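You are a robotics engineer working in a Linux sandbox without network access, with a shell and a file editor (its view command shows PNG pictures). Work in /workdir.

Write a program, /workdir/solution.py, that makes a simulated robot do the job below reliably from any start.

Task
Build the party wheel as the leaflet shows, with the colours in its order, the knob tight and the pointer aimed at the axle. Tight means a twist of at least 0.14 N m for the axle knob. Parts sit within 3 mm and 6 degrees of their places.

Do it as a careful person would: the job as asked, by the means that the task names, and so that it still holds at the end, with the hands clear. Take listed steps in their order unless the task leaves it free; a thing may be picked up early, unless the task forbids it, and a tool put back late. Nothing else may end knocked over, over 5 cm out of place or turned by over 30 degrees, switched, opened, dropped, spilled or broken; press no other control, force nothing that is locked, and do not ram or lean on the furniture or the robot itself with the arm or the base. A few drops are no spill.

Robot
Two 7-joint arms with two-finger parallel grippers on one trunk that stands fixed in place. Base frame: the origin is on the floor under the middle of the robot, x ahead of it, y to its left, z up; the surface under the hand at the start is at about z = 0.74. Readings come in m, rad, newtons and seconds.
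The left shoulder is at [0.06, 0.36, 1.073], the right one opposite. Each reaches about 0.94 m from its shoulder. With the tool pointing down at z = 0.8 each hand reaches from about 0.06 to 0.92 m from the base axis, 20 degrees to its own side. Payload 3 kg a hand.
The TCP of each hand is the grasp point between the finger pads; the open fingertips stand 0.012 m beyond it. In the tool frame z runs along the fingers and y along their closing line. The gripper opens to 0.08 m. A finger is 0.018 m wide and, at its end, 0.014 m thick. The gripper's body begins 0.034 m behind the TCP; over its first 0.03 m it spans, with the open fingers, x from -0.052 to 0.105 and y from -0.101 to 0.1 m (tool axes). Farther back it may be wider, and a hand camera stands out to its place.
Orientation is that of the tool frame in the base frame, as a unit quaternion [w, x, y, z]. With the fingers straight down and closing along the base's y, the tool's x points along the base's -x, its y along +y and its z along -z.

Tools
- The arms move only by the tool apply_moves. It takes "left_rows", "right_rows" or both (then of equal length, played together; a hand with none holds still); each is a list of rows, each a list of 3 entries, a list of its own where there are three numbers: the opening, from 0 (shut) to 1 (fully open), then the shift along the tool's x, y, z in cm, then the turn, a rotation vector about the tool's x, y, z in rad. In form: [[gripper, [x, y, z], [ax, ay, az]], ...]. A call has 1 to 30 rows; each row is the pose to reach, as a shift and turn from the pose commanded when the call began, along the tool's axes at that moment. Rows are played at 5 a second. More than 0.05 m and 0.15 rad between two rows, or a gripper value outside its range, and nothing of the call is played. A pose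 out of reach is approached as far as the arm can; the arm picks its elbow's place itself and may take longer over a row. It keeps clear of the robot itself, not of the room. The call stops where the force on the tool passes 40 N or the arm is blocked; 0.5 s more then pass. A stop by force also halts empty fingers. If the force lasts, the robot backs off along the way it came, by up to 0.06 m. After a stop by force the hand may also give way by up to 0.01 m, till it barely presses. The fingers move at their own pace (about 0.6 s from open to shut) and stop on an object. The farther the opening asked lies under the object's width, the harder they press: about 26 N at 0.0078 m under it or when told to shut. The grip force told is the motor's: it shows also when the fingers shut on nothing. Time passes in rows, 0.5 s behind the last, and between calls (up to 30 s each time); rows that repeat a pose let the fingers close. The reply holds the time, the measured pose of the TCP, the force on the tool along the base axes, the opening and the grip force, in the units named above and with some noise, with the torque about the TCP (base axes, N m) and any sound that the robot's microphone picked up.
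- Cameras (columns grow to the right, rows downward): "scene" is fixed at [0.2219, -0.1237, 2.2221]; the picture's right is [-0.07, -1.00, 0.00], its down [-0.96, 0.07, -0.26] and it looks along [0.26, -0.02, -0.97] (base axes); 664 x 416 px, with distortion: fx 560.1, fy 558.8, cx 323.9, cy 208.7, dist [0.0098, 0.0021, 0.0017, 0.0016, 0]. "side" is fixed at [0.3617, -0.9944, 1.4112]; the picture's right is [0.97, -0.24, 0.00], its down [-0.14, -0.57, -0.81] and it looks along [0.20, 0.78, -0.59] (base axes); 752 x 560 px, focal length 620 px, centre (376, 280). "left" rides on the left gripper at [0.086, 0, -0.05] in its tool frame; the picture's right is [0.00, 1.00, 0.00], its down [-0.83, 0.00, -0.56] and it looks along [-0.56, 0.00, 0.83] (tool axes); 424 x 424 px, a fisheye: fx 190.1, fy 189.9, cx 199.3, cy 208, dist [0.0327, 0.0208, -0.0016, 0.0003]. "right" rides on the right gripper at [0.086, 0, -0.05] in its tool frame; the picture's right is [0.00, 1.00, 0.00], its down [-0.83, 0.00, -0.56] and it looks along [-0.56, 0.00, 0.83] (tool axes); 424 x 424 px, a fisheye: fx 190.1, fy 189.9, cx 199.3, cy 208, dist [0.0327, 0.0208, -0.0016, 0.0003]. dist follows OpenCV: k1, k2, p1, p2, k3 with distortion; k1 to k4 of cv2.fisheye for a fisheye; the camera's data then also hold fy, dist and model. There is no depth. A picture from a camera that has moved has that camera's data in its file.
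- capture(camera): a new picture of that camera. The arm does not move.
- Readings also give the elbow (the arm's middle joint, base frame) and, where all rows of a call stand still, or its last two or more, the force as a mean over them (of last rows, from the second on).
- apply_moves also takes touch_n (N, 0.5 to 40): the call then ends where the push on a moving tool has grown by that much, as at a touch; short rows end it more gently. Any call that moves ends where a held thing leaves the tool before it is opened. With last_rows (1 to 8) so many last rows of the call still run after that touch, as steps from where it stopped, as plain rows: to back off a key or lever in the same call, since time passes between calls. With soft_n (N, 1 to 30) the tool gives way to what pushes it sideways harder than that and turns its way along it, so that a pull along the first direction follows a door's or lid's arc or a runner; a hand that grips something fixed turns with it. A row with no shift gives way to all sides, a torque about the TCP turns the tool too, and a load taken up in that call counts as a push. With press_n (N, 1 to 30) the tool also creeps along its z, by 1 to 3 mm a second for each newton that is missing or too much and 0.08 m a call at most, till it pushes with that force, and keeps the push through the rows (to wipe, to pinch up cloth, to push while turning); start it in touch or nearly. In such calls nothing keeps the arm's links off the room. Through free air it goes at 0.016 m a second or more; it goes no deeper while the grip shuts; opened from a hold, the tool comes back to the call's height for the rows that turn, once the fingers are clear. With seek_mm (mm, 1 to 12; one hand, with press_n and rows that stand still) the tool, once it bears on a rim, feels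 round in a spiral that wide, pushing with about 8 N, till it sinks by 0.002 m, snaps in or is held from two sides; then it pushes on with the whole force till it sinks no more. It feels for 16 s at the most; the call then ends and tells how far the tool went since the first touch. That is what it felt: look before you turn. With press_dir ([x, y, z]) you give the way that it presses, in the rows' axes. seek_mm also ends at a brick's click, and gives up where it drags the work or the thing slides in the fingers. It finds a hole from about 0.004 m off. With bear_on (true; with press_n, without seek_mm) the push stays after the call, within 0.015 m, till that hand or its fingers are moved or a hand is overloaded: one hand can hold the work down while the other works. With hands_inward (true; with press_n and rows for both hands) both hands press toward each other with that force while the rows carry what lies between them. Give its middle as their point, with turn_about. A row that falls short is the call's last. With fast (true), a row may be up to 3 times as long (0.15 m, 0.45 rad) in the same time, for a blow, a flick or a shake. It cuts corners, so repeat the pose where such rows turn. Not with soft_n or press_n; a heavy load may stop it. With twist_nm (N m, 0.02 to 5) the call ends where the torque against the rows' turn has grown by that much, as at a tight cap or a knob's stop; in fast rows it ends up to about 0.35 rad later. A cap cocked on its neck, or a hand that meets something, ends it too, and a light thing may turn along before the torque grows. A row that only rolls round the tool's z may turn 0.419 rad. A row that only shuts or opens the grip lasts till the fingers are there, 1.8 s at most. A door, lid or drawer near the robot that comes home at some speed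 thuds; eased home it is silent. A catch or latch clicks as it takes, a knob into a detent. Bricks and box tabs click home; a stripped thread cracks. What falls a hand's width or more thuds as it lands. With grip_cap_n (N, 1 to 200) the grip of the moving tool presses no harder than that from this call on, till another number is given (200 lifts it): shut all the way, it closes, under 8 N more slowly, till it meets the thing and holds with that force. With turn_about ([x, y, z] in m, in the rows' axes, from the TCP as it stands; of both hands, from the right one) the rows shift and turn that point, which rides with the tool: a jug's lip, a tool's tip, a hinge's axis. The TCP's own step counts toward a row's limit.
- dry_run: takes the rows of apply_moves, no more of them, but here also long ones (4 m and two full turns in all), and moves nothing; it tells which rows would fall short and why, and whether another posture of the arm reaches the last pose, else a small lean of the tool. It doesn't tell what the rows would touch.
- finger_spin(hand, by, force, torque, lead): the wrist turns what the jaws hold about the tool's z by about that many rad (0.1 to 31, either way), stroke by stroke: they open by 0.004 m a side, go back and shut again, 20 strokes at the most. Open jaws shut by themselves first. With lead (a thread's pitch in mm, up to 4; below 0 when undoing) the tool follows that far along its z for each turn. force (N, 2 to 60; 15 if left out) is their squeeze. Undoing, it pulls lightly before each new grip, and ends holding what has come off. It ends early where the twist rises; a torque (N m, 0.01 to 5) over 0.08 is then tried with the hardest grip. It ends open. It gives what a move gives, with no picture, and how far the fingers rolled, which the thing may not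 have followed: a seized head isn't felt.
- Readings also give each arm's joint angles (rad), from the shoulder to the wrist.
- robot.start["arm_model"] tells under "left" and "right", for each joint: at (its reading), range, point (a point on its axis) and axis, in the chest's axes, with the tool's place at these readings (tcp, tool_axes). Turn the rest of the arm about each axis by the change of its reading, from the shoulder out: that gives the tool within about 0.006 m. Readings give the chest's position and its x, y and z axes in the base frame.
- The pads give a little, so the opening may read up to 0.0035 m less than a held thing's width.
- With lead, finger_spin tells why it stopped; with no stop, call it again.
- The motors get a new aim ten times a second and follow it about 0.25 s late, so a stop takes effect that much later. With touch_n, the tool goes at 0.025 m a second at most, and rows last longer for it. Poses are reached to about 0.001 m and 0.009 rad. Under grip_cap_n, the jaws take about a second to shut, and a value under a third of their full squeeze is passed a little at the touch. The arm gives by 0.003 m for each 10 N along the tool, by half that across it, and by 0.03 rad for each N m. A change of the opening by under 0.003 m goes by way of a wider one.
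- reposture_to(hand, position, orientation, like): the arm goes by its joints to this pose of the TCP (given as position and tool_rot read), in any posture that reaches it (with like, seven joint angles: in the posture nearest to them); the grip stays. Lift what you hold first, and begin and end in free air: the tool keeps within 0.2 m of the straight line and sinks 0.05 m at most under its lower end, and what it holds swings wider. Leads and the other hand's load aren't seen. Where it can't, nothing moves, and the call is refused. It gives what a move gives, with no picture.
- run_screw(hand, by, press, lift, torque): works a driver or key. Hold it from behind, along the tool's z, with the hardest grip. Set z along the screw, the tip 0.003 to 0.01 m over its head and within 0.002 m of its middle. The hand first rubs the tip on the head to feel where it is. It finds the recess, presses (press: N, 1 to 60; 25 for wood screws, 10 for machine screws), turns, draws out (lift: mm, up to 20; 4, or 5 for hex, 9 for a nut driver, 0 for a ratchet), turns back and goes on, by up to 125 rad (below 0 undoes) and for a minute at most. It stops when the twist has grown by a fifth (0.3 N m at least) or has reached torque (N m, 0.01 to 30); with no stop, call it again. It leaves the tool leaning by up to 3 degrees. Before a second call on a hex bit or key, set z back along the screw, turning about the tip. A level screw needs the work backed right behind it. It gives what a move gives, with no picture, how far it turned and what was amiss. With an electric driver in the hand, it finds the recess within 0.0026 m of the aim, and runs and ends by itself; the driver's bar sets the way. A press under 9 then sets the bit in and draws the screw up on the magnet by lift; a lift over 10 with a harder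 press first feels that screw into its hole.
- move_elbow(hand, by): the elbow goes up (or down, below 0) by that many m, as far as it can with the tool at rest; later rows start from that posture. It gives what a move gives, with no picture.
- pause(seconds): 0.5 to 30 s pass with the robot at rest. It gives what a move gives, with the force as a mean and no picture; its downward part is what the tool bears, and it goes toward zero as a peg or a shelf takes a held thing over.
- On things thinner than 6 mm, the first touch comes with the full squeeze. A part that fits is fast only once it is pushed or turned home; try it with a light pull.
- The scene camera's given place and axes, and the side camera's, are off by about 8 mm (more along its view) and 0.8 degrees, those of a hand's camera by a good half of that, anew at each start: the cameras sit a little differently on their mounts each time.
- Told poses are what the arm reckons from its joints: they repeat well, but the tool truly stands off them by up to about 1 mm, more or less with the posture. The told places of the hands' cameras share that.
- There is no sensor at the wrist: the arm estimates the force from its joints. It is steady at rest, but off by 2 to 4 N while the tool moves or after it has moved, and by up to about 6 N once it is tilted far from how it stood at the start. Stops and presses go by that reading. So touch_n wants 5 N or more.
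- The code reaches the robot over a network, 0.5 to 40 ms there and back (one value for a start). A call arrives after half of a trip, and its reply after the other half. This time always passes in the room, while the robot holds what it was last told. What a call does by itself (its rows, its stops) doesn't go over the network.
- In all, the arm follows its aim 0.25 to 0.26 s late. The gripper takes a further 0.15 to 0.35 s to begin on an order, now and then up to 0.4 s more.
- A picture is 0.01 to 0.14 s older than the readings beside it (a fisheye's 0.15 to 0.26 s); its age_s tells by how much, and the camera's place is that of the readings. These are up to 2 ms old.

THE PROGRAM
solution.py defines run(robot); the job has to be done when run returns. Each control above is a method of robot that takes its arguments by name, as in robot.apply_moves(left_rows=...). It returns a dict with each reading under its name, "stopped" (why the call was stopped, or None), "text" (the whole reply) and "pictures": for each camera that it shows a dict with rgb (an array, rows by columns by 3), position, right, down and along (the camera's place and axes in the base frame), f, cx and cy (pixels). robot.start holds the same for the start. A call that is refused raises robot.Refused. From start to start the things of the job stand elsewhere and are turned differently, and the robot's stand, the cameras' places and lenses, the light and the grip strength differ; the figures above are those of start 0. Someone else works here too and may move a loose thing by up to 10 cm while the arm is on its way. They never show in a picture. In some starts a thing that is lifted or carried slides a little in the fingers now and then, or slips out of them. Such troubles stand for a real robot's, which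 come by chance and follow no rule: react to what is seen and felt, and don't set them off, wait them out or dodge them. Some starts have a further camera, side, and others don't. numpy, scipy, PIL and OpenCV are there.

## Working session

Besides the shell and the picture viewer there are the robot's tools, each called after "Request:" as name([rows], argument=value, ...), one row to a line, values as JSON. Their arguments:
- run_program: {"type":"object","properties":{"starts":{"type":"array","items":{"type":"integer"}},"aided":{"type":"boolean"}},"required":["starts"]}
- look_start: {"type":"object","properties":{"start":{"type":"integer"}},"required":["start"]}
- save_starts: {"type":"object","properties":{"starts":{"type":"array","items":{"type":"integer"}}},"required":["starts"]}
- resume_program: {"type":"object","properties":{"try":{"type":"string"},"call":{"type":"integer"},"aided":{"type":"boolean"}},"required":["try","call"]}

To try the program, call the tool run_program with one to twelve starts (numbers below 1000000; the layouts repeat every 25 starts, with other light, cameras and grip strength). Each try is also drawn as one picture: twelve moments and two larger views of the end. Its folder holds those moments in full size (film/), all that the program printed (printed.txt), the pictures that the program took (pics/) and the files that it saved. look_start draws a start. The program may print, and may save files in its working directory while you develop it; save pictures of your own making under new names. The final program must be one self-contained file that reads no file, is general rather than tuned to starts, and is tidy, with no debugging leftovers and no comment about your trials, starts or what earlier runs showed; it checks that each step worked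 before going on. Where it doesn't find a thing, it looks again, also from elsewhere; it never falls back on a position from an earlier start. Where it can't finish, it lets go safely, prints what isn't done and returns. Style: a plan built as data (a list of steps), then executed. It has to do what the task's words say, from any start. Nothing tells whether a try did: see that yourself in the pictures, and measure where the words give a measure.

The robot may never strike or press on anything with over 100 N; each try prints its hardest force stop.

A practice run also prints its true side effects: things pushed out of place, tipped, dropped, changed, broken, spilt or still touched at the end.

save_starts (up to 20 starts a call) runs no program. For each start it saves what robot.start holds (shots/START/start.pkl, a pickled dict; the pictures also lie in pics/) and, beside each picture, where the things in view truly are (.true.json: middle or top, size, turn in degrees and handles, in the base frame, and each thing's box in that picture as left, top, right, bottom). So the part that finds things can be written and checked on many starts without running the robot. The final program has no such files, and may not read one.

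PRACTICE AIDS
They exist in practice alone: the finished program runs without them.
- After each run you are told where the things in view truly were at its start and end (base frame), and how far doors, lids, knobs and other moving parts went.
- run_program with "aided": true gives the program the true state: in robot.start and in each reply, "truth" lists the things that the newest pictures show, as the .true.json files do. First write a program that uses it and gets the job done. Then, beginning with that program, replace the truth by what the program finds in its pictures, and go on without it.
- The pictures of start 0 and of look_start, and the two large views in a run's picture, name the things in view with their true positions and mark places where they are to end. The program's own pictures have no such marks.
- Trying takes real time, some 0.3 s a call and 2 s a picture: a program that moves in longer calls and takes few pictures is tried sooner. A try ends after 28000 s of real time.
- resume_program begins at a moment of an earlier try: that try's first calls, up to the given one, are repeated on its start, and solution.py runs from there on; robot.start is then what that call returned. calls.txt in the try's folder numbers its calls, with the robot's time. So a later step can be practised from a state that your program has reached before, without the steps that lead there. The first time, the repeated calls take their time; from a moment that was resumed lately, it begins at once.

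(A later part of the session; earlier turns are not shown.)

```bash
cd /workdir && cat src/g_build.py src/h_run.py
```

```text
# ---------------------------------------------------------------- doing the job

SURVEY_HEIGHT = TABLE_Z + 0.2
SURVEY = {"left": [(0.5, 0.13), (0.76, 0.13), (0.78, 0.38), (0.5, 0.38)],
          "right": [(0.5, -0.13), (0.76, -0.13), (0.78, -0.38), (0.74, -0.63), (0.5, -0.63), (0.5, -0.38)]}
PARK = {"left": shift(0.45, 0.44, 1.03) @ DOWN, "right": shift(0.44, -0.62, 1.03) @ DOWN}
CARRY_HEIGHT = TABLE_Z + 0.102
RELAY_COST = {PEG: 12, POST: 8}
THREAD_PITCH, TIGHT = 1.0, 0.22
SPARE_TRIES = 7

# How far a thing may go aside, sag and tip between the pads.
JUST_TAKEN, CARRIED, KNOCKED = (2 * MM, 0.5 * MM, 0.01), (0.4 * MM, 7 * MM, 0.15), (2 * MM, 7 * MM, 0.2)


@dataclass
class Step:
    """A step of the leaflet. `seats` gives each part's possible poses in the frame of the base; heights are over them."""
    title: str
    base: str
    seats: dict
    entry: float
    let_go: float = 0.0
    dodge: float = 0.0
    thread: float = 0.0
    loose_from: float = 0.0


class Builder:
    """The two hands, what they know of the table, and the skills that the steps need."""

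    def __init__(self, robot):
        readings = dict(robot.start)
        self.hands = [Hand(robot, readings, name) for name in ("left", "right")]
        self.world = World()
        self.grasp = None
        self.busy = None
        self.failures = []

    # ---- moving and looking

    def other(self, hand):
        return self.hands[self.hands[0] is hand]

    def room(self, but=None):
        """The things on the table. A hand that holds something may come a little closer to its limits."""
        return Room(self.world.bodies(but=but), LEEWAY if self.grasp else 0.0)

    def load(self, hand):
        """What a hand holds, as a list of model and pose in the tool's frame."""
        return [(self.grasp.thing.model, inv(self.grasp.grip))] if self.grasp and self.grasp.hand is hand else []

    def go(self, hand, goal):
        other = self.other(hand)
        room = Room(self.world.bodies() + other.body(other.tool) + other.fingers(other.tool, other.opening))
        hand.move(*room.way(hand, goal, self.load(hand)))

    def park(self, hand):
        if np.linalg.norm((hand.tool - PARK[hand.name])[:3, 3]) > 0.02:
            self.go(hand, PARK[hand.name])

    def travel(self, hand, goal):
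        self.park(self.other(hand))
        self.busy = hand
        self.go(hand, goal)

    def look(self, hand, exact=()):
        view, other = hand.look(), self.other(hand)
        screens = [(model, h.tool @ S) for h in self.hands for model, S in self.load(h)] + other.body(other.tool)
        self.world.track(view, exact, screens)
        return view

    def look_at(self, hand, T, roll, height=0.2, back=0.0, exact=()):
        """Look at a place from above, with the hand drawn back toward its camera's side."""
        room, position = self.room(), np.array([*T[:2, 3], TABLE_Z + height])
        position += back * hand.join([*position, 0, 0, roll])[:3, 0]
        for _ in range(20):
            tool = hand.join([*position, 0, 0, roll])
            if (hand.slack(tool) > 0.04 and position[0] > 0.3
                    and room.clearance(hand.body(tool) + hand.fingers(tool, FULL_WIDTH)) > 0.025):
                break
            position[:2] += 0.02 * unit(np.array([0.5, 0.2 * hand.side]) - position[:2])
        hand.opening = FULL_WIDTH
        self.travel(hand, tool)
        return self.look(hand, exact)

    # ---- getting to know the table

    def survey(self):
        views = {hand: [] for hand in self.hands}
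        for hand in self.hands:
            hand.opening = FULL_WIDTH
            for x, y in SURVEY[hand.name]:
                self.travel(hand, shift(x, y, SURVEY_HEIGHT) @ DOWN)
                views[hand].append(hand.look())
        return views

    def get_ready(self):
        """Find the cameras' true places and the things, and read the leaflet. Returns the order of the colours."""
        views = self.survey()
        for hand in self.hands:
            hand.mount = mount_by_fingers(views[hand])
        seen = sum(views.values(), [])
        self.world.table = find_table(seen)
        landmarks = [self.world["plinth"], self.world["disc"]]
        self.world.find(landmarks, seen)
        self.find_lost(landmarks)
        for hand in self.hands:
            hand.mount = mount_by_landmarks(views[hand], landmarks)
        self.world.find(self.world.things, seen)
        self.find_lost([self.world["leaflet"]])
        for roll in (-0.8, -1.4, -0.2, None):
            order = self.world.colour_order(seen)
            if order or roll is None:
                break
            seen = [self.look_at(self.hands[1], self.world["leaflet"].pose @ shift(-0.1, -0.12), roll)]
        if not order:
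            raise Trouble("the leaflet can't be read")
        return order

    def find_lost(self, things):
        """Look for lost things: where each was last, then round the wheel, then all over the table."""
        world = self.world
        for thing in things:
            if thing.lost and thing.place is not None:
                last, hand = thing.pose, self.hands[int(thing.pose[1, 3] < 0.05)]
                views = [self.look_at(hand, last, -0.8, back=0.03)]
                world.find([thing], views, world.around(last, 0.2), PLAIN)
                if thing.lost:
                    views += [self.look_at(hand, last, roll, back=0.03) for roll in (-2.4, 1.0)]
                    self.search(thing, views, world.around(last, 0.22))
                if thing.lost and not world["plinth"].lost:
                    axle = world["plinth"].pose @ shift(AXLE_X * MM)
                    views += [self.look_at(self.hands[1], axle, roll, 0.15, 0.16) for roll in np.linspace(2.4, -2.4, 6)]
                    self.search(thing, views, world.around(axle, 0.25))
        if any(thing.lost for thing in things):
            views = sum(self.survey().values(), [])
            world.find(world.things, views)
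            for thing in things:
                self.search(thing, views, world.table)
        missing = [thing.name for thing in things if thing.lost]
        if missing:
            raise Trouble(f"not found: {', '.join(missing)}")

    def search(self, thing, views, area):
        """Search views for a lost thing: first at rest on the table, then as one that has fallen."""
        self.world.find([thing], views, area, PLAIN if thing.model in GRIPS else FOUND)
        if thing.lost and thing.model in GRIPS:
            self.world.find_fallen(thing, views, area)

    # ---- choosing

    def seats(self, step, thing):
        """The seats, in the frame of the step's base, that are still free for a thing."""
        base = self.world[step.base]
        taken = [other.place for other in self.world.things if other.fitted and other.name == thing.name]
        return [S for S in step.seats[thing.name] if all(apart(S, T) > 0.01 for T in taken)], base

    def goals(self, step, thing):
        seats, base = self.seats(step, thing)
        return Goals([shift(z=step.let_go) @ base.pose @ S for S in seats], self.room(thing), straight=step.thread > 0)

    def choose(self, step, things):
        """The easiest way to fit one of the things, or else to bring it to a better place: (act, grasp, goal)."""
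        base = self.world[step.base]
        things = sorted(things, key=lambda thing: (thing.pose[2, 3] < TABLE_Z + 0.01,
                                                   apart(thing.pose, base.pose) - (tilt_of(thing.pose) > 1)))
        options = ((self.transfers, self.fit_in, RELAY_COST.get(things[0].model, 6)), (self.relays, self.relay, np.inf),
                   (self.transfers, self.fit_in, np.inf), (self.tows, self.tow, np.inf), (self.hauls, self.haul, np.inf))
        for (listing, act, limit), thing in itertools.product(options, things):
            ways = [way for way in listing(step, thing) if way[0] < limit and not self.has_failed(way[1])]
            for _, grasp, goal in ways[:8]:
                if self.can_carry(grasp, goal):
                    return act, grasp, goal
        things[0].lost = True
        raise Trouble(f"no hand can bring the {things[0].name} to its place")

    def has_failed(self, grasp):
        """Whether the fingers have twice failed to take a thing with about this pose of the hand."""
        steps = [inv(tool) @ grasp.thing.pose @ grasp.grip for tool in self.failures]
        return sum(np.linalg.norm(S[:3, 3]) < 0.012 and np.linalg.norm(turn_of(S)) < 0.4 for S in steps) > 1

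    def can_carry(self, grasp, goal):
        start, end = grasp.thing.pose @ grasp.grip, goal @ grasp.grip
        self.park(self.other(grasp.hand))
        return grasp.hand.reaches(HOVER @ start, start, HOVER @ start, HOVER @ end, end)

    def transfers(self, step, thing):
        """Ways to bring a thing straight to a seat."""
        return self.goals(step, thing).transfers(grasps(thing, thing.pose, self.hands, self.room(thing)))

    def tows(self, _, thing):
        return tows(thing, self.hands, self.room(thing))

    def hauls(self, _, thing):
        world = self.world
        if not world["disc"].fitted:
            return []
        wheel = [world["plinth"], world["disc"]] + [part for part in world.things if part.fitted and part.name != "disc"]
        handle = next(world[name] for name in ("knob", "washer", "disc") if world[name].fitted)
        others = [(other.model, other.pose) for other in world.standing() if other not in wheel and other is not thing]
        return hauls(thing, handle, wheel, others, self.hands)

    def relays(self, step, thing):
        """Ways to put a thing down where it can be taken and fitted with ease."""
        room, goals, options = self.room(thing), self.goals(step, thing), []
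        picks = grasps(thing, thing.pose, self.hands, room)
        between = pose((thing.pose[:3, 3] + goals.poses[0][:3, 3]) / 2)
        for spot, (rest, turns) in itertools.product(free_spots(thing.model, room, between, 4), thing.kind.rests):
            for poses in [[spot @ turn @ rest] for turn in ANY_TURN[::3]] if turns else [spot @ np.array(ANY_TURN)]:
                there = Goals(poses, room).transfers(picks, 0)[:1]
                onward = there and goals.transfers(grasps(thing, poses[0], self.hands, room), 0)[:1]
                if onward:
                    cost, grasp, goal = there[0]
                    options.append((cost + 2 * onward[0][0], grasp, goal))
        return sorted(options, key=lambda option: option[0])

    # ---- handling

    def approach(self, grasp):
        """Bring a hand over a thing and look. Returns False if it isn't where the grasp was chosen for."""
        thing, hand, expected = grasp.thing, grasp.hand, grasp.thing.pose
        hand.opening = grasp.opening
        self.travel(hand, HOVER @ expected @ grasp.grip)
        self.look(hand, [thing, thing.base])
        return (not thing.lost and apart(expected, thing.pose) < 0.008
                and np.linalg.norm(turn_of(inv(expected) @ thing.pose)) < 0.3
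                and Room(self.world.bodies(but=thing), LEEWAY / 2).strain(hand, thing.pose @ grasp.grip, grasp.opening) < np.inf)

    def tow(self, _, grasp, goal):
        """Draw a thing over the table with a fingertip."""
        thing, hand, tool = grasp.thing, grasp.hand, grasp.thing.pose @ grasp.grip
        hand.move(shift(z=0.008) @ tool, stride=0.02)
        if hand.feel(shift(z=-3 * MM) @ tool, 6) > 8 * MM:
            self.failures.append(tool)
            raise Trouble(f"the finger met something on its way to the {thing.name}")
        start = hand.tool
        for share in (0.25, 0.5, 0.75, 1):
            station = pose(share * (goal - thing.pose)[:3, 3] + (hand.tool - start)[2, 3] * UP) @ start
            hand.play(hand.route([station], 0.005), press_n=8, press_dir=(-hand.tool[2, :3]).tolist())
            if hand.tool[2, 3] < start[2, 3] - 4 * MM:
                break
        thing.settle(hand.tool @ inv(grasp.grip))
        thing.lost = True
        hand.move(HOVER @ hand.tool, stride=0.017)

    def haul(self, _, grasp, goal):
        """Slide the wheel over the table by a part on its axle."""
        hand, plinth, way = grasp.hand, self.world["plinth"], pose((goal - grasp.thing.pose)[:3, 3])
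        self.close_on(grasp)
        start = hand.tool
        hand.play(hand.route([way @ start], 0.005))
        plinth.pose = pose((hand.tool - start)[:3, 3] * (1, 1, 0)) @ plinth.pose
        hand.grip(grasp.opening)
        hand.move(HOVER @ hand.tool, stride=0.017)
        self.look_at(hand, grasp.thing.pose, hand.split(hand.tool)[5])

    def relay(self, _, grasp, goal):
        """Take a thing and put it down in a better place."""
        self.pick(grasp)
        self.set_down(goal)

    def close_on(self, grasp):
        """Lower the fingers round a thing and shut them."""
        thing, hand, tool = grasp.thing, grasp.hand, grasp.thing.pose @ grasp.grip
        hand.move(shift(z=0.035) @ tool)
        if grasp.play < PLAY:
            hand.aim(shift(z=0.025) @ tool)
        if hand.feel(tool, 10, 0.005) < 2.5 * MM:
            hand.grip(0)
            if -4 * MM < hand.width - grasp.width < 2.5 * MM:
                return
            hand.grip(grasp.opening)
        self.failures.append(tool)
        thing.lost = not thing.fitted
        raise Trouble(f"the fingers did not close on the {thing.name} as they should")

    def pick(self, grasp):
        """Take a thing and lift it. The pads set it square between them."""
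        thing, hand, tool = grasp.thing, grasp.hand, grasp.thing.pose @ grasp.grip
        self.close_on(grasp)
        axes = thing.pose[:3, :2] @ circle(1, 24 if len(GRIPS[thing.model][1]) > 4 else 4).T
        square = swung(inv(tool)[:3, :3] @ axes[:, (tool[:3, 1] @ axes).argmax()], np.array([0, 1, 0]))
        grasp.grip = grasp.grip @ inv(square) @ pose((inv(tool) @ hand.tool)[:3, 3] * (1, 0, 1))
        self.grasp, thing.held = grasp, True
        at_rest = thing.base or np.allclose(thing.pose, thing.kind.at_rest(thing.pose), atol=0.002)
        self.measure_hold(hand.look(), JUST_TAKEN if at_rest else KNOCKED)
        grasp.taken = grasp.grip
        hand.move(HOVER @ tool, stride=0.017)
        self.check_hold()

    def check_hold(self):
        """Make sure that the thing is still between the fingers."""
        grasp = self.grasp
        if grasp.hand.width < grasp.width - 5 * MM:
            thing, self.grasp = grasp.thing, None
            thing.settle(grasp.hand.tool @ inv(grasp.grip))
            thing.lost = True
            raise Trouble(f"the {thing.name} slipped out of the fingers")

    def measure_hold(self, view, play=CARRIED):
        """See how the thing sits between the fingers. Returns how far its foot is from where it was thought to be."""
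        thing, before = self.grasp.thing, view.tool @ inv(self.grasp.grip)
        now = in_fingers(thing.kind, before, view, play, self.world.alike(thing) if thing.model is PEG else [])
        self.grasp.grip = inv(now) @ view.tool
        return np.linalg.norm((now - before)[:3, 3])

    def lower(self, T, force, extra=0.0):
        """Lower the held thing until it touches. Returns how far above this pose that is."""
        grasp, tool = self.grasp, T @ self.grasp.grip
        grasp.hand.feel(shift(z=-max(0, grasp.sag(T)) - extra) @ tool, force)
        return grasp.hand.tool[2, 3] - tool[2, 3]

    def let_go(self, T, base=None):
        grasp, hand = self.grasp, self.grasp.hand
        hand.grip(grasp.opening)
        self.grasp = None
        grasp.thing.settle(T, base)
        hand.move(HOVER @ hand.tool, stride=0.017)

    def set_down(self, goal=None):
        """Put the held thing on the table, at a goal or wherever there is room."""
        grasp, hand, room = self.grasp, self.grasp.hand, self.room()
        if goal is None:
            spots = free_spots(grasp.thing.model, room, hand.tool, 8)
            goals = Goals([spot @ turn @ rest for spot in spots for turn in ANY_TURN[::2]
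                           for rest, _ in grasp.thing.kind.rests], room)
            ranked = goals.ranked(grasp)
            if not ranked:
                raise Trouble(f"there is no room to put the {grasp.thing.name} down")
            goal = goals.poses[ranked[0][1]]
        self.travel(hand, HOVER @ goal @ grasp.grip)
        self.check_hold()
        self.measure_hold(self.look(hand))
        hand.move(shift(z=0.015) @ goal @ grasp.grip)
        self.lower(goal, 5, 2 * MM)
        self.let_go(goal)

    def bring(self, step):
        """Carry the held thing over a seat and down to just above its mate. Returns the seat."""
        grasp, hand, thing = self.grasp, self.grasp.hand, self.grasp.thing
        seats, base = self.seats(step, thing)
        wheel = [self.world["plinth"], self.world["disc"], base]
        for _ in range(4):
            ranked = self.goals(step, thing).ranked(grasp)
            if not ranked:
                break
            seat, before = seats[ranked[0][1]], base.pose
            dodged = seat @ shift(step.dodge)
            height = max(CARRY_HEIGHT - (before @ seat)[2, 3], step.entry + 0.015)
            self.travel(hand, shift(z=height) @ before @ dodged @ grasp.grip)
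            self.check_hold()
            if thing.model is DISC:
                self.watch(self.other(hand), base)
            self.measure_hold(self.look(hand, wheel))
            if base.lost:
                break
            if apart(before @ seat, base.pose @ seat) < 0.008:
                hand.feel(shift(z=step.entry + 4 * MM) @ base.pose @ dodged @ grasp.grip, 8, 0.005)
                self.check_hold()
                if self.measure_hold(self.look(hand, wheel)) < 2 * MM:
                    return seat
        raise Trouble(f"the {thing.name} can't be brought to its place")

    def watch(self, hand, thing):
        """Let the free hand look at a thing from the side."""
        hand.opening = FULL_WIDTH
        x, y = thing.pose[:2, 3]
        self.go(hand, shift(x, y + 0.3 * hand.side, TABLE_Z + 0.22) @ spin(-hand.side * np.pi / 2) @ DOWN @ pitch(-0.3))
        self.look(hand)
        self.park(hand)

    def insert(self, step, seat):
        """Lower the held thing into its seat. Returns whether it went all the way."""
        grasp, hand, goal = self.grasp, self.grasp.hand, self.world[step.base].pose @ seat
        hand.aim(shift(z=step.entry + 3 * MM) @ goal @ grasp.grip)
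        goal = shift(z=step.let_go + step.thread) @ goal
        if self.lower(goal, 6, 2 * MM) > 3 * MM:
            hand.play([hand.tool] * 2, press_n=6, seek_mm=3, press_dir=(-hand.tool[2, :3]).tolist())
            self.check_hold()
            found = pose((hand.tool - goal @ grasp.grip)[:3, 3] * (1, 1, 0)) @ goal
            if self.lower(found, 6, 2 * MM) > max(3 * MM, step.loose_from - grasp.sag(goal)):
                return False
            self.measure_hold(hand.look())
        self.check_hold()
        return tilt_of(hand.tool @ inv(grasp.grip)) < 0.22

    def screw(self, step):
        """Turn the knob until it has gone down its thread and stays put under the twist asked for."""
        hand, turned, stops = self.grasp.hand, 0.0, 0
        needed = 2 * np.pi * step.thread / (THREAD_PITCH * MM)
        for _ in range(10):
            reply = hand.call("finger_spin", hand=hand.name, by=25, lead=THREAD_PITCH, torque=TIGHT)
            turned += abs(reply["fingers rolled"])
            stops = stops + 1 if "torque" in (reply["stopped"] or "") else 0
            if stops > 1 and abs(reply["fingers rolled"]) < 0.8 or turned > 2 * needed:
                break
        return stops > 1 and turned > needed / 2

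    def fit_in(self, step, grasp, _):
        """Take a thing, bring it to a seat, fit it there and check that it sits."""
        hand, thing, base = grasp.hand, grasp.thing, self.world[step.base]
        self.pick(grasp)
        for _ in range(2):
            seat = self.bring(step)
            if self.insert(step, seat):
                break
            hand.move(shift(z=step.entry + 0.02) @ hand.tool, stride=0.01)
            self.check_hold()
            self.measure_hold(self.look(hand), KNOCKED)
        else:
            raise Trouble(f"the {thing.name} does not go in")
        tight = not step.thread or self.screw(step)
        if thing.model is DISC:
            seat = step.seats["disc"][0]
        self.let_go(base.pose @ seat, base)
        thing.fitted = True
        if not (self.sits(thing, hand) and tight):
            thing.settle(thing.pose)
            thing.fitted, thing.lost = False, True
            raise Trouble(f"the {thing.name} does not sit right")

    def sits(self, thing, hand):
        """Whether a thing shows in its seat; in doubt the hand looks from more sides."""
        wheel, views, roll = [self.world["plinth"], self.world["disc"]], [], hand.split(hand.tool)[5]
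        for turn in (0, 1.3, 2.2):
            views.append(self.look_at(hand, thing.pose, roll - turn * np.sign(roll), thing.pose[2, 3] - TABLE_Z + 0.09)
                         if turn else self.look(hand, wheel))
            if self.world.shows(thing, views, FOUND if turn else SURE):
                return True
        return False

    def recover(self):
        """After a trouble: put down what is held, and lift the hand clear."""
        hand = self.busy
        if self.grasp:
            self.check_hold()
        if hand and hand.tool[2, 3] < CARRY_HEIGHT + 0.04:
            hand.move(HOVER @ hand.tool, stride=0.017)
        if self.grasp:
            self.set_down()

    def carry_out(self, step):
        """Fit all parts of a step, with a few tries to spare."""
        things, last = [thing for thing in self.world.things if thing.name in step.seats], None
        base = self.world[step.base]
        for _ in range(2 * len(things) + SPARE_TRIES):
            loose = [thing for thing in things if not thing.fitted]
            if not loose:
                return
            try:
                if last:
                    self.recover()
                last = None
                self.find_lost([base, *loose])
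                act, grasp, goal = self.choose(step, loose)
                if grasp.thing.model is DISC and not grasp.thing.fitted:
                    self.look_at(grasp.hand, base.pose, 0, 0.12, exact=[base])
                if self.approach(grasp):
                    act(step, grasp, goal)
            except Trouble as trouble:
                print(f"{step.title}: {trouble}")
                last = trouble
        if not all(thing.fitted for thing in things):
            raise Trouble(str(last or "the parts keep moving"))


# ---------------------------------------------------------------- the plan

def build_plan(colour_order):
    """The leaflet's steps, in its order."""
    def on_axle(height, turns):
        return [shift(AXLE_X * MM, 0, height * MM) @ turn for turn in turns]

    def on_hub(height):
        return [shift(z=height * MM) @ turn for turn in ANY_TURN]

    pockets = {f"{colour} wedge": [sixth @ spin(np.pi / 6) @ shift(POCKET_RADIUS * MM, 0, 9 * MM)]
               for colour, sixth in zip(colour_order, SIXTHS)}
    bushes = [sixth @ shift(BUSH_RADIUS * MM, 0, 9.5 * MM) @ turn for sixth in SIXTHS for turn in ANY_TURN]
    socket = [shift(SOCKET_X * MM, 0, 18 * MM) @ turn for turn in ANY_TURN[::6]]
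    return [
        Step("ring onto the axle", "plinth", {"ring": on_axle(18, ANY_TURN)}, entry=63 * MM, let_go=20 * MM),
        Step("disc onto the axle", "plinth", {"disc": on_axle(28, SIXTHS)}, entry=53 * MM),
        Step("wedges into the disc", "disc", pockets, entry=7 * MM, dodge=3 * MM),
        Step("pegs into the rim", "disc", {"peg": bushes}, entry=11.5 * MM, loose_from=8 * MM),
        Step("washer onto the axle", "disc", {"washer": on_hub(36)}, entry=17 * MM),
        Step("knob screwed tight", "disc", {"knob": on_hub(45)}, entry=8 * MM, thread=6 * MM),
        Step("post into the socket", "plinth", {"post": socket}, entry=14 * MM),
        Step("pointer onto the post", "plinth", {"pointer": [shift(SOCKET_X * MM, 0, 75.5 * MM) @ spin(np.pi)]},
             entry=12.5 * MM),
    ]


def run(robot):
    builder = Builder(robot)
    remaining = ["finding the parts", "all steps of the leaflet"]
    try:
        plan = build_plan(builder.get_ready())
        for k, step in enumerate(plan):
            remaining = [later.title for later in plan[k:]]
            builder.carry_out(step)
        print("The party wheel is built.")
    except Trouble as trouble:
        print(f"Stopped: {trouble}. Not done: {'; '.join(remaining)}.")
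    for act in (builder.recover, *(partial(builder.park, hand) for hand in builder.hands)):
        try:
            act()
        except Trouble as trouble:
            print(f"While clearing the hands: {trouble}")
```

```bash
cd /workdir && cat xlog.py dev.py lg.sh q10.py q15.py sub.py; ls; ls runs | tail -20
```

```text
# ================================================================ practice logging
import pickle, traceback, builtins
np.set_printoptions(suppress=True,precision=1,linewidth=220)
DET=open('detail.txt','w'); LOOKS=[]; ST=dict(n=0,t=0,truth=[],pic=None,B=None)
NAME={'plinth':'wheel plinth','disc':'wheel disc','ring':'bearing ring','washer':'hub washer','peg':'wheel peg'}
def note(*a): builtins.print(f"[{ST['n']} {ST['t']:.0f}s]",*a,file=DET,flush=True)
def print(*a): builtins.print(f"[{ST['n']} {ST['t']:.0f}s]",*a); note('PRINT',*a)
_call=Hand.call
def call(self,control,**k):
    if control!='dry_run': ST['n']+=1
    r=_call(self,control,**k); ST['t']=r.get('time',ST['t'])
    if 'truth' in r: ST['truth']=r['truth']
    if control=='capture': ST['pic']=r['pictures'][self.name]
    elif control=='dry_run':
        if 'fall short' in r['text']: note('    dry',r['text'][:260].replace('\n',' | '))
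    else:
        rows=k.get(self.name+'_rows',[]); extra=[l for l in r['text'].split('\n') if not l.startswith(('left_','right_','chest','time','stops so far','left joints','right joints'))]
        note('    ',self.name[0],control if control!='apply_moves' else len(rows),{a:b for a,b in k.items() if 'rows' not in a and a!='hand'} or '',1000*(self.tool[:3,3]-TABLE_Z*UP),'F',self.reading('contact_force'),'w %.1f'%(1000*self.width),'q',np.degrees(self.reading('joint angles')).round().astype(int),' | '.join(extra)[:300])
    return r
Hand.call=call
def mid(t,T): return moved(T,(t.model.corners.min(0)+t.model.corners.max(0))/2)
def verr(t,T=None):
    T=t.pose if T is None else T
    c=[x for x in ST['truth'] if x['name']==NAME.get(t.name,t.name)]
    if not c: return ''
    x=min(c,key=lambda x:np.linalg.norm(mid(t,T)-x['centre'])); return f"err{1000*(mid(t,T)-x['centre'])} tilt {x['tilt']}"
def snap(W): return [(t.name,None if t.place is None else t.pose.copy(),t.lost,t.held,t.fitted,t.base and t.base.name) for t in W.things]
_hl=Hand.look
def hl(self):
    v=_hl(self); B=ST['B']; g=B.grasp
    LOOKS.append(dict(ST['pic'],n=ST['n'],cam=self.name,width=self.width,mount=self.mount,truth=ST['truth'],world=snap(B.world),table=B.world.table,held=g and (g.thing.name,g.hand.name,g.grip.copy())))
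    return v
Hand.look=hl
def wrapm(cls,name,after=None,before=None):
    f=getattr(cls,name)
    def g(self,*a,**k):
        b=before(self,*a,**k) if before else None
        r=f(self,*a,**k)
        if after: after(self,r,b,*a,**k)
        return r
    setattr(cls,name,g)
def after_look(B,v,b,hand,exact=()):
    ch=[]
    for t,o in zip(B.world.things,b):
        if t.place is None or o[1] is None or t.held: continue
        d=apart(t.pose,o[1])
        if t in exact or (d>0.003 and t.base is None) or t.lost!=o[2]: ch.append(f"{t.name} s{SC.get(t,-1):.2f} d{1000*d:.1f}/{np.degrees(wrap(yaw_of(t.pose)-yaw_of(o[1]))):.1f}{' LOST' if t.lost else ''} {verr(t)}")
        if d>0.02 and t.base is None: print('moved',t.name,round(1000*d),verr(t))
    note('  look',hand.name,'; '.join(ch))
SC={}
_ex=World.track
def track(self,view,exact=(),screens=()):
    SC.clear(); global examine
    e=examine
    def ex(kind,T,*a,**k):
        r=e(kind,T,*a,**k)
        for t in self.things:
            if t.kind is kind and t.place is not None and np.allclose(t.pose,T): SC.setdefault(t,r.score)
        return r
    examine=ex
    try: return _ex(self,view,exact,screens)
    finally: examine=e
World.track=track
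wrapm(Builder,'look',after_look,lambda B,*a,**k: snap(B.world))
def after_choose(B,r,b,*a):
    act,g,goal=r
    note('CHOOSE',act.__name__,g.thing.name,g.hand.name,'at',1000*(g.thing.pose[:3,3]-TABLE_Z*UP),'lean %.0f roll %.0f cost %.1f slack %.3f'%(np.degrees(np.arcsin((g.thing.pose@g.grip)[2,0])),np.degrees(ROLL_MIDDLE+g.hand.split(g.thing.pose@g.grip)[5]),g.cost,g.hand.slack(g.thing.pose@g.grip)),'to',1000*goal[:2,3])
    if act.__name__ in('tow','haul'): print(act.__name__,g.thing.name)
wrapm(Builder,'choose',after_choose)
wrapm(Builder,'find_lost',lambda B,r,b,T: [print('found',t.name,1000*(t.pose[:3,3]-TABLE_Z*UP),'tilt %.0f'%np.degrees(tilt_of(t.pose)),verr(t)) for t in b if ST['n']>23],lambda B,T:[t for t in T if t.lost])
def after_hold(B,r,b,*a):
    if r>0.002 and a[1:]!=(JUST_TAKEN,): print('slid',B.grasp.thing.name,'%.1f'%(1000*r),verr(B.grasp.thing,B.grasp.hand.tool@inv(B.grasp.grip)),'vs %.0f'%np.degrees(tilt_of(B.grasp.hand.tool@inv(B.grasp.grip))))
    g=B.grasp; D=b@inv(g.grip); D=inv(b)@g.grip; A,C=inv(b),inv(g.grip); m=g.thing.model.solids[0].middle
    note('  hold',g.thing.name,'J' if a[1:]==(JUST_TAKEN,) else 'K' if a[1:]==(KNOCKED,) else 'C',1000*(moved(C,m)-moved(A,m)),np.degrees(turn_of(C@inv(A))),verr(g.thing,g.hand.tool@C),'vs %.0f'%np.degrees(tilt_of(g.hand.tool@C)))
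wrapm(Builder,'measure_hold',after_hold,lambda B,*a: B.grasp.grip.copy())
_si=Builder.sits
def si(B,t,hand):
    global examine
    e=examine; R=[]
    def ex(kind,T,V,S,doubt=None):
        r=e(kind,T,V,S,doubt)
        if kind is t.kind and doubt in (MM,5*MM) and np.allclose(T,t.pose): R.append('%.2f/%.1f'%(r.score,1000*apart(r.pose,T)))
        return r
    examine=ex
    try: r=_si(B,t,hand)
    finally: examine=e
    note('  SITS',t.name,r,' '.join(R),verr(t))
    if len(R)>2: print('sits',t.name,r,' '.join(R),verr(t))
    return r
Builder.sits=si
wrapm(Builder,'insert',lambda B,r,b,*a: note('  insert',r))
def after_ready(B,r,b):
    note('ready',r,[(h.name,1000*(inv(NOMINAL_MOUNT)@h.mount)[:3,3],np.degrees(turn_of(inv(NOMINAL_MOUNT)@h.mount)).round(2).tolist()) for h in B.hands],'lost',[t.name for t in B.world.things if t.lost])
wrapm(Builder,'get_ready',after_ready)
wrapm(Builder,'__init__',lambda B,*a: ST.update(B=B))
_run=run
def run(robot):
    t0=time.process_time()
    try: _run(robot)
    except Exception:
        print(traceback.format_exc()[-1200:])
    finally:
        print('cpu',round(time.process_time()-t0)); pickle.dump(LOOKS,open('looks.pkl','wb'))
import numpy as np, cv2, pickle, glob
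from PIL import Image
np.set_printoptions(suppress=True,linewidth=200,precision=3)
for f in sorted(glob.glob('/workdir/src/[a-w]_*.py')): exec(compile(open(f).read(),f,'exec'))
from cam import load, start, truth
def draw(view,items,box=None,k=4,pad=18):
    """items: (model, T_cam, screens)"""
    P=[Sight(view,m,T,sc,most=400).lines(T)[0] for m,T,sc in items]
    A=np.concatenate(P)
    if box is None:
        if not len(A): A=np.array([[200,200.]])
        c=(A.min(0)+A.max(0))/2; r=(A.max(0)-A.min(0)).max()/2+pad
        box=(c[0]-r,c[1]-r,2*r)
    S=k if k>20 else int(box[2]*k); s=S/box[2]
    M=np.array([[s,0,-box[0]*s],[0,s,-box[1]*s]])
    im=cv2.warpAffine(np.clip(view.rgb*1.25,0,255).astype(np.uint8),M,(S,S),flags=cv2.INTER_CUBIC)
    for p in A:
        q=(p-box[:2])*s; cv2.circle(im,(int(round(q[0]*8)),int(round(q[1]*8))),6,(0,255,255),-1,cv2.LINE_AA,3)
    return im
def sheet(ims,name,cols=4,labels=None):
    h=max(i.shape[0] for i in ims); w=max(i.shape[1] for i in ims)
    W=np.zeros((h*((len(ims)+cols-1)//cols),w*cols,3),np.uint8)
    for i,im in enumerate(ims):
        im=np.ascontiguousarray(im)
        if labels: cv2.putText(im,str(labels[i]),(4,16),0,0.5,(255,255,0),1,cv2.LINE_AA)
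        W[(i//cols)*h:(i//cols)*h+im.shape[0],(i%cols)*w:(i%cols)*w+im.shape[1]]=im
    Image.fromarray(W).save(name)
def topview(view,T,half,res):
    g=np.arange(-half,half,res); X,Y=np.meshgrid(g,-g)
    P=moved(T,np.dstack([X,Y,0*X])*MM)
    uv=view.pixels(P).astype(np.float32)
    return np.clip(cv2.remap(view.rgb,uv,None,cv2.INTER_CUBIC)*1.25,0,255).astype(np.uint8)
def gridim(im,half,res,step=10):
    im=im.copy(); o=im.copy()
    for v in np.arange(-(half//step)*step,half,step):
        p=int(round((v+half)/res)); c=(255,255,255) if v else (255,0,0)
        cv2.line(o,(p,0),(p,len(im)),c,1); cv2.line(o,(0,p),(len(im),p),c,1)
    return cv2.addWeighted(im,0.75,o,0.25,0)
def coarse(view,model,T,r=10,yaws=(0,),step=1.0,screens=()):
    best=(-1,T); O=grid(r*MM,step*MM)
    for a in yaws:
        s,_=search(view,model,T@spin(a),O,screens)
        if s.max()>best[0]: best=(s.max(),pose(O[s.argmax()])@T@spin(a))
    return best
def aff(t,s):
    A=np.diag([*s,1.0]); A[:3,3]=np.array(t)*MM; return A
def rounded(l,w,h,r,at=(0,0),z0=0,**k):
    pts=[]
    for a in np.radians([0,22.5,45,67.5,90]):
        for z in (z0+h-r+r*np.sin(a),z0+r-r*np.sin(a)):
            for c in oblong(l-2*r,w-2*r,at):
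                for b in np.radians([0,30,60,90]): pts.append([*(c+np.sign(c-at)*r*np.cos(a)*np.array([np.cos(b),np.sin(b)])),z])
    return Solid(np.round(pts,6),**k)
def line_only(line):
    m=Model([prism(oblong(.01,.01),-50,-49.99,weight=0)],[line]); return m
def shape_fit(V,T0,pieces,mount_free=False,reaches=(4,3,2,1.5,1.5),pose_spread=(3,3,0.001,.05),mount0=None):
    """pieces: name -> (model, [placements], spread of tx,ty,tz,sx,sy,sz (sy<0: tied to sx)), scale about z=0 of model"""
    names=list(pieces); sp=[*(np.array(pose_spread[:3])*MM),pose_spread[3]]+([.005]*3+[.008]*3 if mount_free else [1e-9]*6)
    for n in names: sp+=[max(abs(v),1e-9) for v in pieces[n][2]]
    m0=V[0].mount if mount0 is None else mount0
    def parts(x):
        T=shift(*x[:3])@T0@spin(x[3]); out=[]
        for k,n in enumerate(names):
            y=x[10+6*k:16+6*k].copy()
            if pieces[n][2][4]<0: y[4]=y[3]
            for P in pieces[n][1]: out.append((pieces[n][0],T@P@aff(y[:3],1+y[3:])))
        return T,out
    def scene(x):
        M=m0@pose(x[4:7],x[7:10]); T,out=parts(x); E=[]
        for v in V:
            C=inv(v.tool@M); W=[(m,C@A) for m,A in out]
            F=[(FINGER,inv(M)@f) for f in finger_poses(v.width)] if 'FINGER' in globals() else []
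            E+=[(v,m,A,[w for w in W if w[1] is not A]+F) for m,A in W]
        return E
    x,s=adjust(scene,sp,reaches)
    T,out=parts(x); M=m0@pose(x[4:7],x[7:10])
    print('pose',(T[:3,3]*1000).round(2),np.degrees(yaw_of(T)).round(2),'mount',((inv(NOMINAL_MOUNT)@M)[:3,3]*1000).round(2),np.degrees(turn_of(inv(NOMINAL_MOUNT)@M)).round(3),'support',np.mean(s).round(3))
    for k,n in enumerate(names):
        y=x[10+6*k:16+6*k].copy()
        if pieces[n][2][4]<0: y[4]=y[3]
        m=pieces[n][0]; pts=m.points[m.rim_weight>0] if m.solids[0].weight==0 else m.corners
        c=moved(pieces[n][1][0]@aff(y[:3],1+y[3:]),pts)*1000
        print('  ',n,'min',c.min(0).round(2),'max',c.max(0).round(2),'size',(c.max(0)-c.min(0)).round(2),'mid',((c.max(0)+c.min(0))/2).round(2))
    E=scene(x); n=len(out)
    return T,M,[[(e[1],e[2],e[3]) for e in E[i*n:(i+1)*n]] for i in range(len(V))]
def log(s): return pickle.load(open(glob.glob(f'/workdir/runs/01[4-6]_start{s}/log.pkl')[0],'rb'))

def views(s):
    M=pickle.load(open('/workdir/mounts.pkl','rb'))[s]; out=[]
    for p in log(s):
        v=View(p,p['width'],M[p['cam']]); v.cam=p['cam']; v.tag=p['tag']; v.truth=p['truth']; out.append(v)
    return out

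def looks(run,s):
    L=pickle.load(open(f'/workdir/runs/{run:03d}_start{s}/looks.pkl','rb')); M={p['cam']:p['mount'] for p in L}; out=[]
    for p in L:
        v=View(p,p['width'],M[p['cam']]); v.cam=p['cam']; v.truth=p['truth']; v.n=p['n']; v.rec=p; out.append(v)
    return out
def world_at(v):
    W=World(); W.table=v.rec['table']; S=v.rec['world']
    for order in (None,'plinth','stand','disc'):
        for t,(name,T,lost,held,fitted,base) in zip(W.things,S):
            if T is not None and base==order: t.settle(T,W[base] if base else None); t.lost,t.held,t.fitted=lost,held,fitted
    return W
def at(L,n): return next(v for v in L if v.n>=n)
def show(v,W,k=2,only=None):
    C=inv(v.camera); items=[(t.model,C@t.pose,()) for t in W.things if t.place is not None and not t.lost and not t.held and (only is None or t.name in only)]
    h=v.rec['held']
    if h and h[1]==v.cam: items.append((KINDS[h[0]].model,C@v.tool@inv(h[2]),()))
    return draw(v,items,box=(0,0,424),k=k)
#!/bin/bash
# lg.sh run start from to [pattern]
f=$(ls -d runs/0$1_start$2)/detail.txt
awk -v a=$3 -v b=$4 '{n=substr($1,2)+0} n>=a && n<=b' $f | grep -E "${5:-.}" | sed "s/, 'press_dir[^}]*//; s/ q \[[^]]*\]//; s/; the commanded pose.*//; s/  */ /g; s/the force on the tool changed by as much as was asked/TOUCH/; s/the [a-z]* tool went since the first touch/went/; s/stopped in row/row/; s/ ([a-z]* hand)//; s/plinth s-1.00 [^;]*; //" | cut -c1-${W:-170}
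from dev import *
import sys
ims=[];lab=[]
for a in sys.argv[1:]:
    run,s,n=map(int,a.split(':')[:3]); L=looks(run,s); v=at(L,n); W=world_at(v); C=inv(v.camera); only=a.split(':')[3:]
    ims.append(draw(v,[(t.model,C@t.pose,()) for t in W.things if t.place is not None and not t.lost and not t.held and (not only or t.name in only)],box=(0,0,424),k=424)); lab.append(a)
sheet(ims,'v/a.png',3,lab)
"""close-ups of a named thing: run:start:n:name[:size]"""
from dev import *
import sys
ims=[];lab=[];LL={}
for a in sys.argv[1:]:
    p=a.split(':'); run,s,n=map(int,p[:3]); L=LL.setdefault((run,s),None) or looks(run,s); LL[run,s]=L; v=at(L,n); W=world_at(v); C=inv(v.camera)
    t=W[p[3]]; size=int(p[4]) if len(p)>4 else 110; c=v.pixels(centre_of(t.model,t.pose)); box=(c[0]-size/2,c[1]-size/2,size)
    im=draw(v,[(t.model,C@t.pose,())],box=box,k=400); raw=draw(v,[(t.model,shift(z=-9),())],box=box,k=400)
    ims+=[raw,im]; lab+=[a,'']
sheet(ims,'v/a.png',4,lab)
def sub(f,a,b,n=1):
    f=f if '/' in f or f.startswith(('e5','p1','x','dev')) else 'src/'+f
    s=open(f).read(); assert a in s,(f,a); open(f,'w').write(s.replace(a,b) if n==0 else s.replace(a,b,n))
def block(f,a,b,new):
    f=f if '/' in f or f.startswith(('p1','x','dev')) else 'src/'+f
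    s=open(f).read(); i=s.index(a); j=s.index(b,i) if b else len(s); open(f,'w').write(s[:i]+new+s[j:])
__pycache__
cam.py
dev.py
e1.py
e2.py
e3.py
e4.py
e5.py
e5.txt
e6.py
e7.py
e8.py
e9.py
found.pkl
found0.pkl
lg.sh
m10.pkl
m10b.pkl
mk.sh
mounts.pkl
p1.py
p2.py
p3.py
p4.py
p5.py
p6.py
p7.py
p8.py
pics
q1.py
q10.py
q11.py
q12.npy
q12.py
q13.pkl
q13.py
q14.py
q15.py
q16.py
q2.py
q3.py
q4.py
q5.py
q6.py
q7.npy
q7.py
q8.py
q9.py
runs
shots
solution.py
src
start0
sub.py
t1.py
t2.py
t3.py
t4.py
t5.py
t6.py
t7.py
v
x1.py
x2.py
x3.py
x4.py
x5.py
xh.py
xlib.py
xlog.py
xtmp.py
xtow.py
xx.py
018_start112
018_start124
019_start101
019_start110
020_start110
020_start125
020_start130
020_start133
020_start138
020_start149
021_start110
021_start130
021_start138
021_start149
022_start153
022_start159
022_start162
022_start168
022_start171
022_start173
```

```bash
cd /workdir && W=220 ./lg.sh 22 162 285 330; cat runs/022_start162/printed.txt | head -40
```

```text
[285 494s] l 2 [ 550.9 -121.2 80.1] F [-1.3 1.1 -2.4] w 10.6 
[286 495s] l 2 [ 551.3 -120.5 80.4] F [-1. -0.5 -1.2] w 10.6 
[287 497s] l 9 {'touch_n': 6} [ 550.9 -120.7 64.7] F [-1. -1.3 2.1] w 10.6 
[287 497s] insert True
[288 498s] l 1 [ 550.8 -120.7 63.4] F [-1.4 -0.8 1.6] w 25.8 
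[289 500s] l 4 [ 551.2 -120.5 113.8] F [-0.2 0.4 -1.5] w 25.8 
[290 500s] look left disc s-1.00 d0.2/0.1 err[ 0.3 -0. 0. ] tilt 0
[291 504s] l 14 [ 551.1 -120.9 127.8] F [-0.3 0.4 1.7] w 80.2 
[292 504s] look left 
[292 504s] SITS peg True 0.38/1.2 0.36/1.5 0.47/0.9 0.48/0.9 err[ 0.6 -0.9 0.8] tilt 0
[292 504s] PRINT sits peg True 0.38/1.2 0.36/1.5 0.47/0.9 0.48/0.9 err[ 0.6 -0.9 0.8] tilt 0
[292 504s] dry left hand would fall short: row 5, 6, 7, 8 (row 5: joint 2, 7 at its end (1 is at the shoulder); short by 0.016 m and 0.105 rad; another posture of the arm reaches the last pose)
[292 504s] dry left hand would fall short: row 5, 6, 7, 8 (row 5: joint 2, 7 at its end (1 is at the shoulder); short by 0.016 m and 0.105 rad; another posture of the arm reaches the last pose)
[292 504s] dry left hand would fall short: row 5, 6, 7 (row 5: joint 2, 7 at its end (1 is at the shoulder); short by 0.016 m and 0.105 rad; another posture of the arm reaches the last pose)
[292 504s] dry left hand would fall short: row 5, 6, 7, 8 (row 5: joint 2, 7 at its end (1 is at the shoulder); short by 0.016 m and 0.105 rad; another posture of the arm reaches the last pose)
[292 504s] dry left hand would fall short: row 5, 6, 7, 8 (row 5: joint 2, 7 at its end (1 is at the shoulder); short by 0.016 m and 0.105 rad; another posture of the arm reaches the last pose)
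[292 504s] dry left hand would fall short: row 5, 6, 7, 8 (row 5: joint 2, 7 at its end (1 is at the shoulder); short by 0.016 m and 0.105 rad; another posture of the arm reaches the last pose)
[292 504s] dry left hand would fall short: row 5, 6, 7, 8 (row 5: joint 2, 7 at its end (1 is at the shoulder); short by 0.016 m and 0.105 rad; another posture of the arm reaches the last pose)
[292 504s] dry left hand would fall short: row 5, 6, 7, 8 (row 5: joint 2, 7 at its end (1 is at the shoulder); short by 0.016 m and 0.105 rad; another posture of the arm reaches the last pose)
[292 504s] CHOOSE tow peg left at [935.5 279.4 0. ] lean 45 roll 178 cost 2.3 slack 0.025 to [845.5 279.4]
[292 504s] PRINT tow peg
[293 517s] l 16 [756.1 118.3 167.2] F [-2.5 -0.2 -3.4] w 80.2 
[294 521s] l 16 [932.7 326.6 97. ] F [-2. -0.2 -2. ] w 80.2 
[295 521s] look left peg s0.43 d1.2/0.0 err[1.2 0.4 0.3] tilt 0
[296 523s] l 4 [933.2 328. 55.6] F [-3.2 -0.6 -2.8] w 80.2 
[297 525s] l 6 {'touch_n': 6} [934.6 327.2 48.3] F [-3.4 -0.5 3.2] w 79.8 
[298 526s] l 5 {'press_n': 8} [911.7 326.6 40.4] F [-0.9 -0.6 -3.4] w 80.2 
[299 528s] l 4 [911.2 327.2 90.2] F [-2.5 0.2 -2.7] w 80.2 
[300 534s] l 29 [806.4 264.4 200. ] F [-2.3 0.6 -1.2] w 80.2 
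[301 534s] look left 
[302 538s] l 13 [813.8 237.8 200.3] F [-1.4 0. -2.2] w 80.2 
[303 538s] look left 
[304 544s] l 25 [807. 279.2 199.7] F [-1. 0.1 -0.2] w 80.2 
[305 544s] look left 
[306 557s] l 17 [449.2 439.2 290.1] F [ 0.3 -0.6 -2.7] w 80.2 
[307 561s] r 16 [ 563.3 -265.4 218.9] F [ 0.6 0. -0.5] w 80.2 
[308 564s] r 16 [682.5 65.1 149.7] F [ 0.1 -0.5 0.6] w 80.2 
[309 564s] look right 
[310 568s] r 10 [704.1 -81.1 149.6] F [ 0.5 -0.1 0.6] w 80.2 
[311 568s] look right 
[312 572s] r 9 [ 598. -183.4 150.3] F [ 0.7 -0.7 0.2] w 80.2 
[313 572s] look right 
[314 575s] r 7 [ 453.7 -154.8 150.2] F [ 0.9 -0.2 0.3] w 80.2 
[315 575s] look right 
[316 578s] r 6 [392.8 -18.2 150.9] F [ 0.3 -0.7 -0.4] w 80.2 
[317 578s] look right 
[318 582s] r 8 [469.9 106.7 148.9] F [0.9 0. 0.6] w 80.2 
[319 582s] look right 
[320 608s] r 18 [ 443.6 -620.4 287.5] F [1.3 0.8 0.4] w 80.2 
[321 610s] l 9 [500. 130. 199.6] F [-1.7 2.7 0.7] w 80.2 
[323 612s] l 7 [761. 130. 200.1] F [ 0.3 1. -0.1] w 80.2 
[325 615s] l 7 [779.6 379.4 200. ] F [-1.3 -0.6 -2.4] w 80.2 
[327 618s] l 8 [499.9 379.1 199.5] F [-0.8 2. -2.3] w 80.2 
[329 619s] l 4 [451. 439.5 291.2] F [-1.1 0.5 1.9] w 80.2 
[330 622s] r 13 [ 499. -129.5 200.8] F [0.6 0.1 0.5] w 80.2 
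[159 284s] wedges into the disc: the green wedge slipped out of the fingers
[160 285s] wedges into the disc: the right arm stopped: stopped in row 2 (right hand): the held thing left the tool; the commanded pose is now the measured one
[163 292s] found green wedge [ 778.  -558.2    0. ] tilt 0 err[ 0.  -0.2 -0.1] tilt 0
[165 298s] moved green wedge 59 err[-1.3  0.2 -0.1] tilt 0
[203 355s] found peg [684.1 138.3   0. ] tilt 0 err[3.1 0.3 0.3] tilt 0
[292 504s] sits peg True 0.38/1.2 0.36/1.5 0.47/0.9 0.48/0.9 err[ 0.6 -0.9  0.8] tilt 0
[292 504s] tow peg
[341 635s] found peg [652.1 -31.7   5.8] tilt 90 err[ 23.2  60.5 -48.2] tilt 0
[341 635s] haul disc
[357 683s] found peg [ 520.5 -206.5   27.7] tilt 81 err[  4.5 -41.1 -22.6] tilt 0
[357 683s] tow peg
[369 726s] found peg [ 509.2 -115.6   29.2] tilt 19 err[-21.2  52.5  -8.4] tilt 0
[369 726s] tow peg
[382 781s] found peg [ 479.7 -116.7   31.6] tilt 15 err[-6.8 32.8 -5.6] tilt 0
[388 810s] pegs into the rim: the fingers did not close on the peg as they should
[395 827s] found peg [463.5 -89.5  32.1] tilt 13 err[ 24.5 -16.7  -5. ] tilt 0
[401 858s] pegs into the rim: the fingers did not close on the peg as they should
[408 876s] found peg [ 508.8 -107.1   50.5] tilt 117 err[ 23.7  58.5 -10.1] tilt 0
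[408 876s] haul disc
[424 939s] found peg [520.6  29.4  24. ] tilt 18 err[ 24.6 -14.9 -13.5] tilt 0
[424 939s] tow peg
[436 993s] found peg [555.1   2.3  45.8] tilt 100 err[ 25.   55.9 -10. ] tilt 0
[436 993s] haul disc
[452 1057s] found peg [640.5  86.4  45.9] tilt 92 err[23.8 49.5 -7.7] tilt 0
[452 1057s] tow peg
[480 1168s] found peg [592.6 108.2  19.3] tilt 28 err[ 17.3 -22.2 -19.2] tilt 0
[481 1203s] tow peg
[496 1259s] pegs into the rim: the right arm fell short
[506 1312s] pegs into the rim: the right arm fell short
[516 1365s] pegs into the rim: the right arm fell short
[516 1365s] Stopped: the right arm fell short. Not done: pegs into the rim; washer onto the axle; knob screwed tight; post into the socket; pointer onto the post.
[517 1372s] cpu 664
```

```bash
cd /workdir && export OMP_NUM_THREADS=1 && python q10.py 22:162:295 22:162:301 22:162:303 22:162:305 22:162:324 22:162:326
```

```text
(no output)
```

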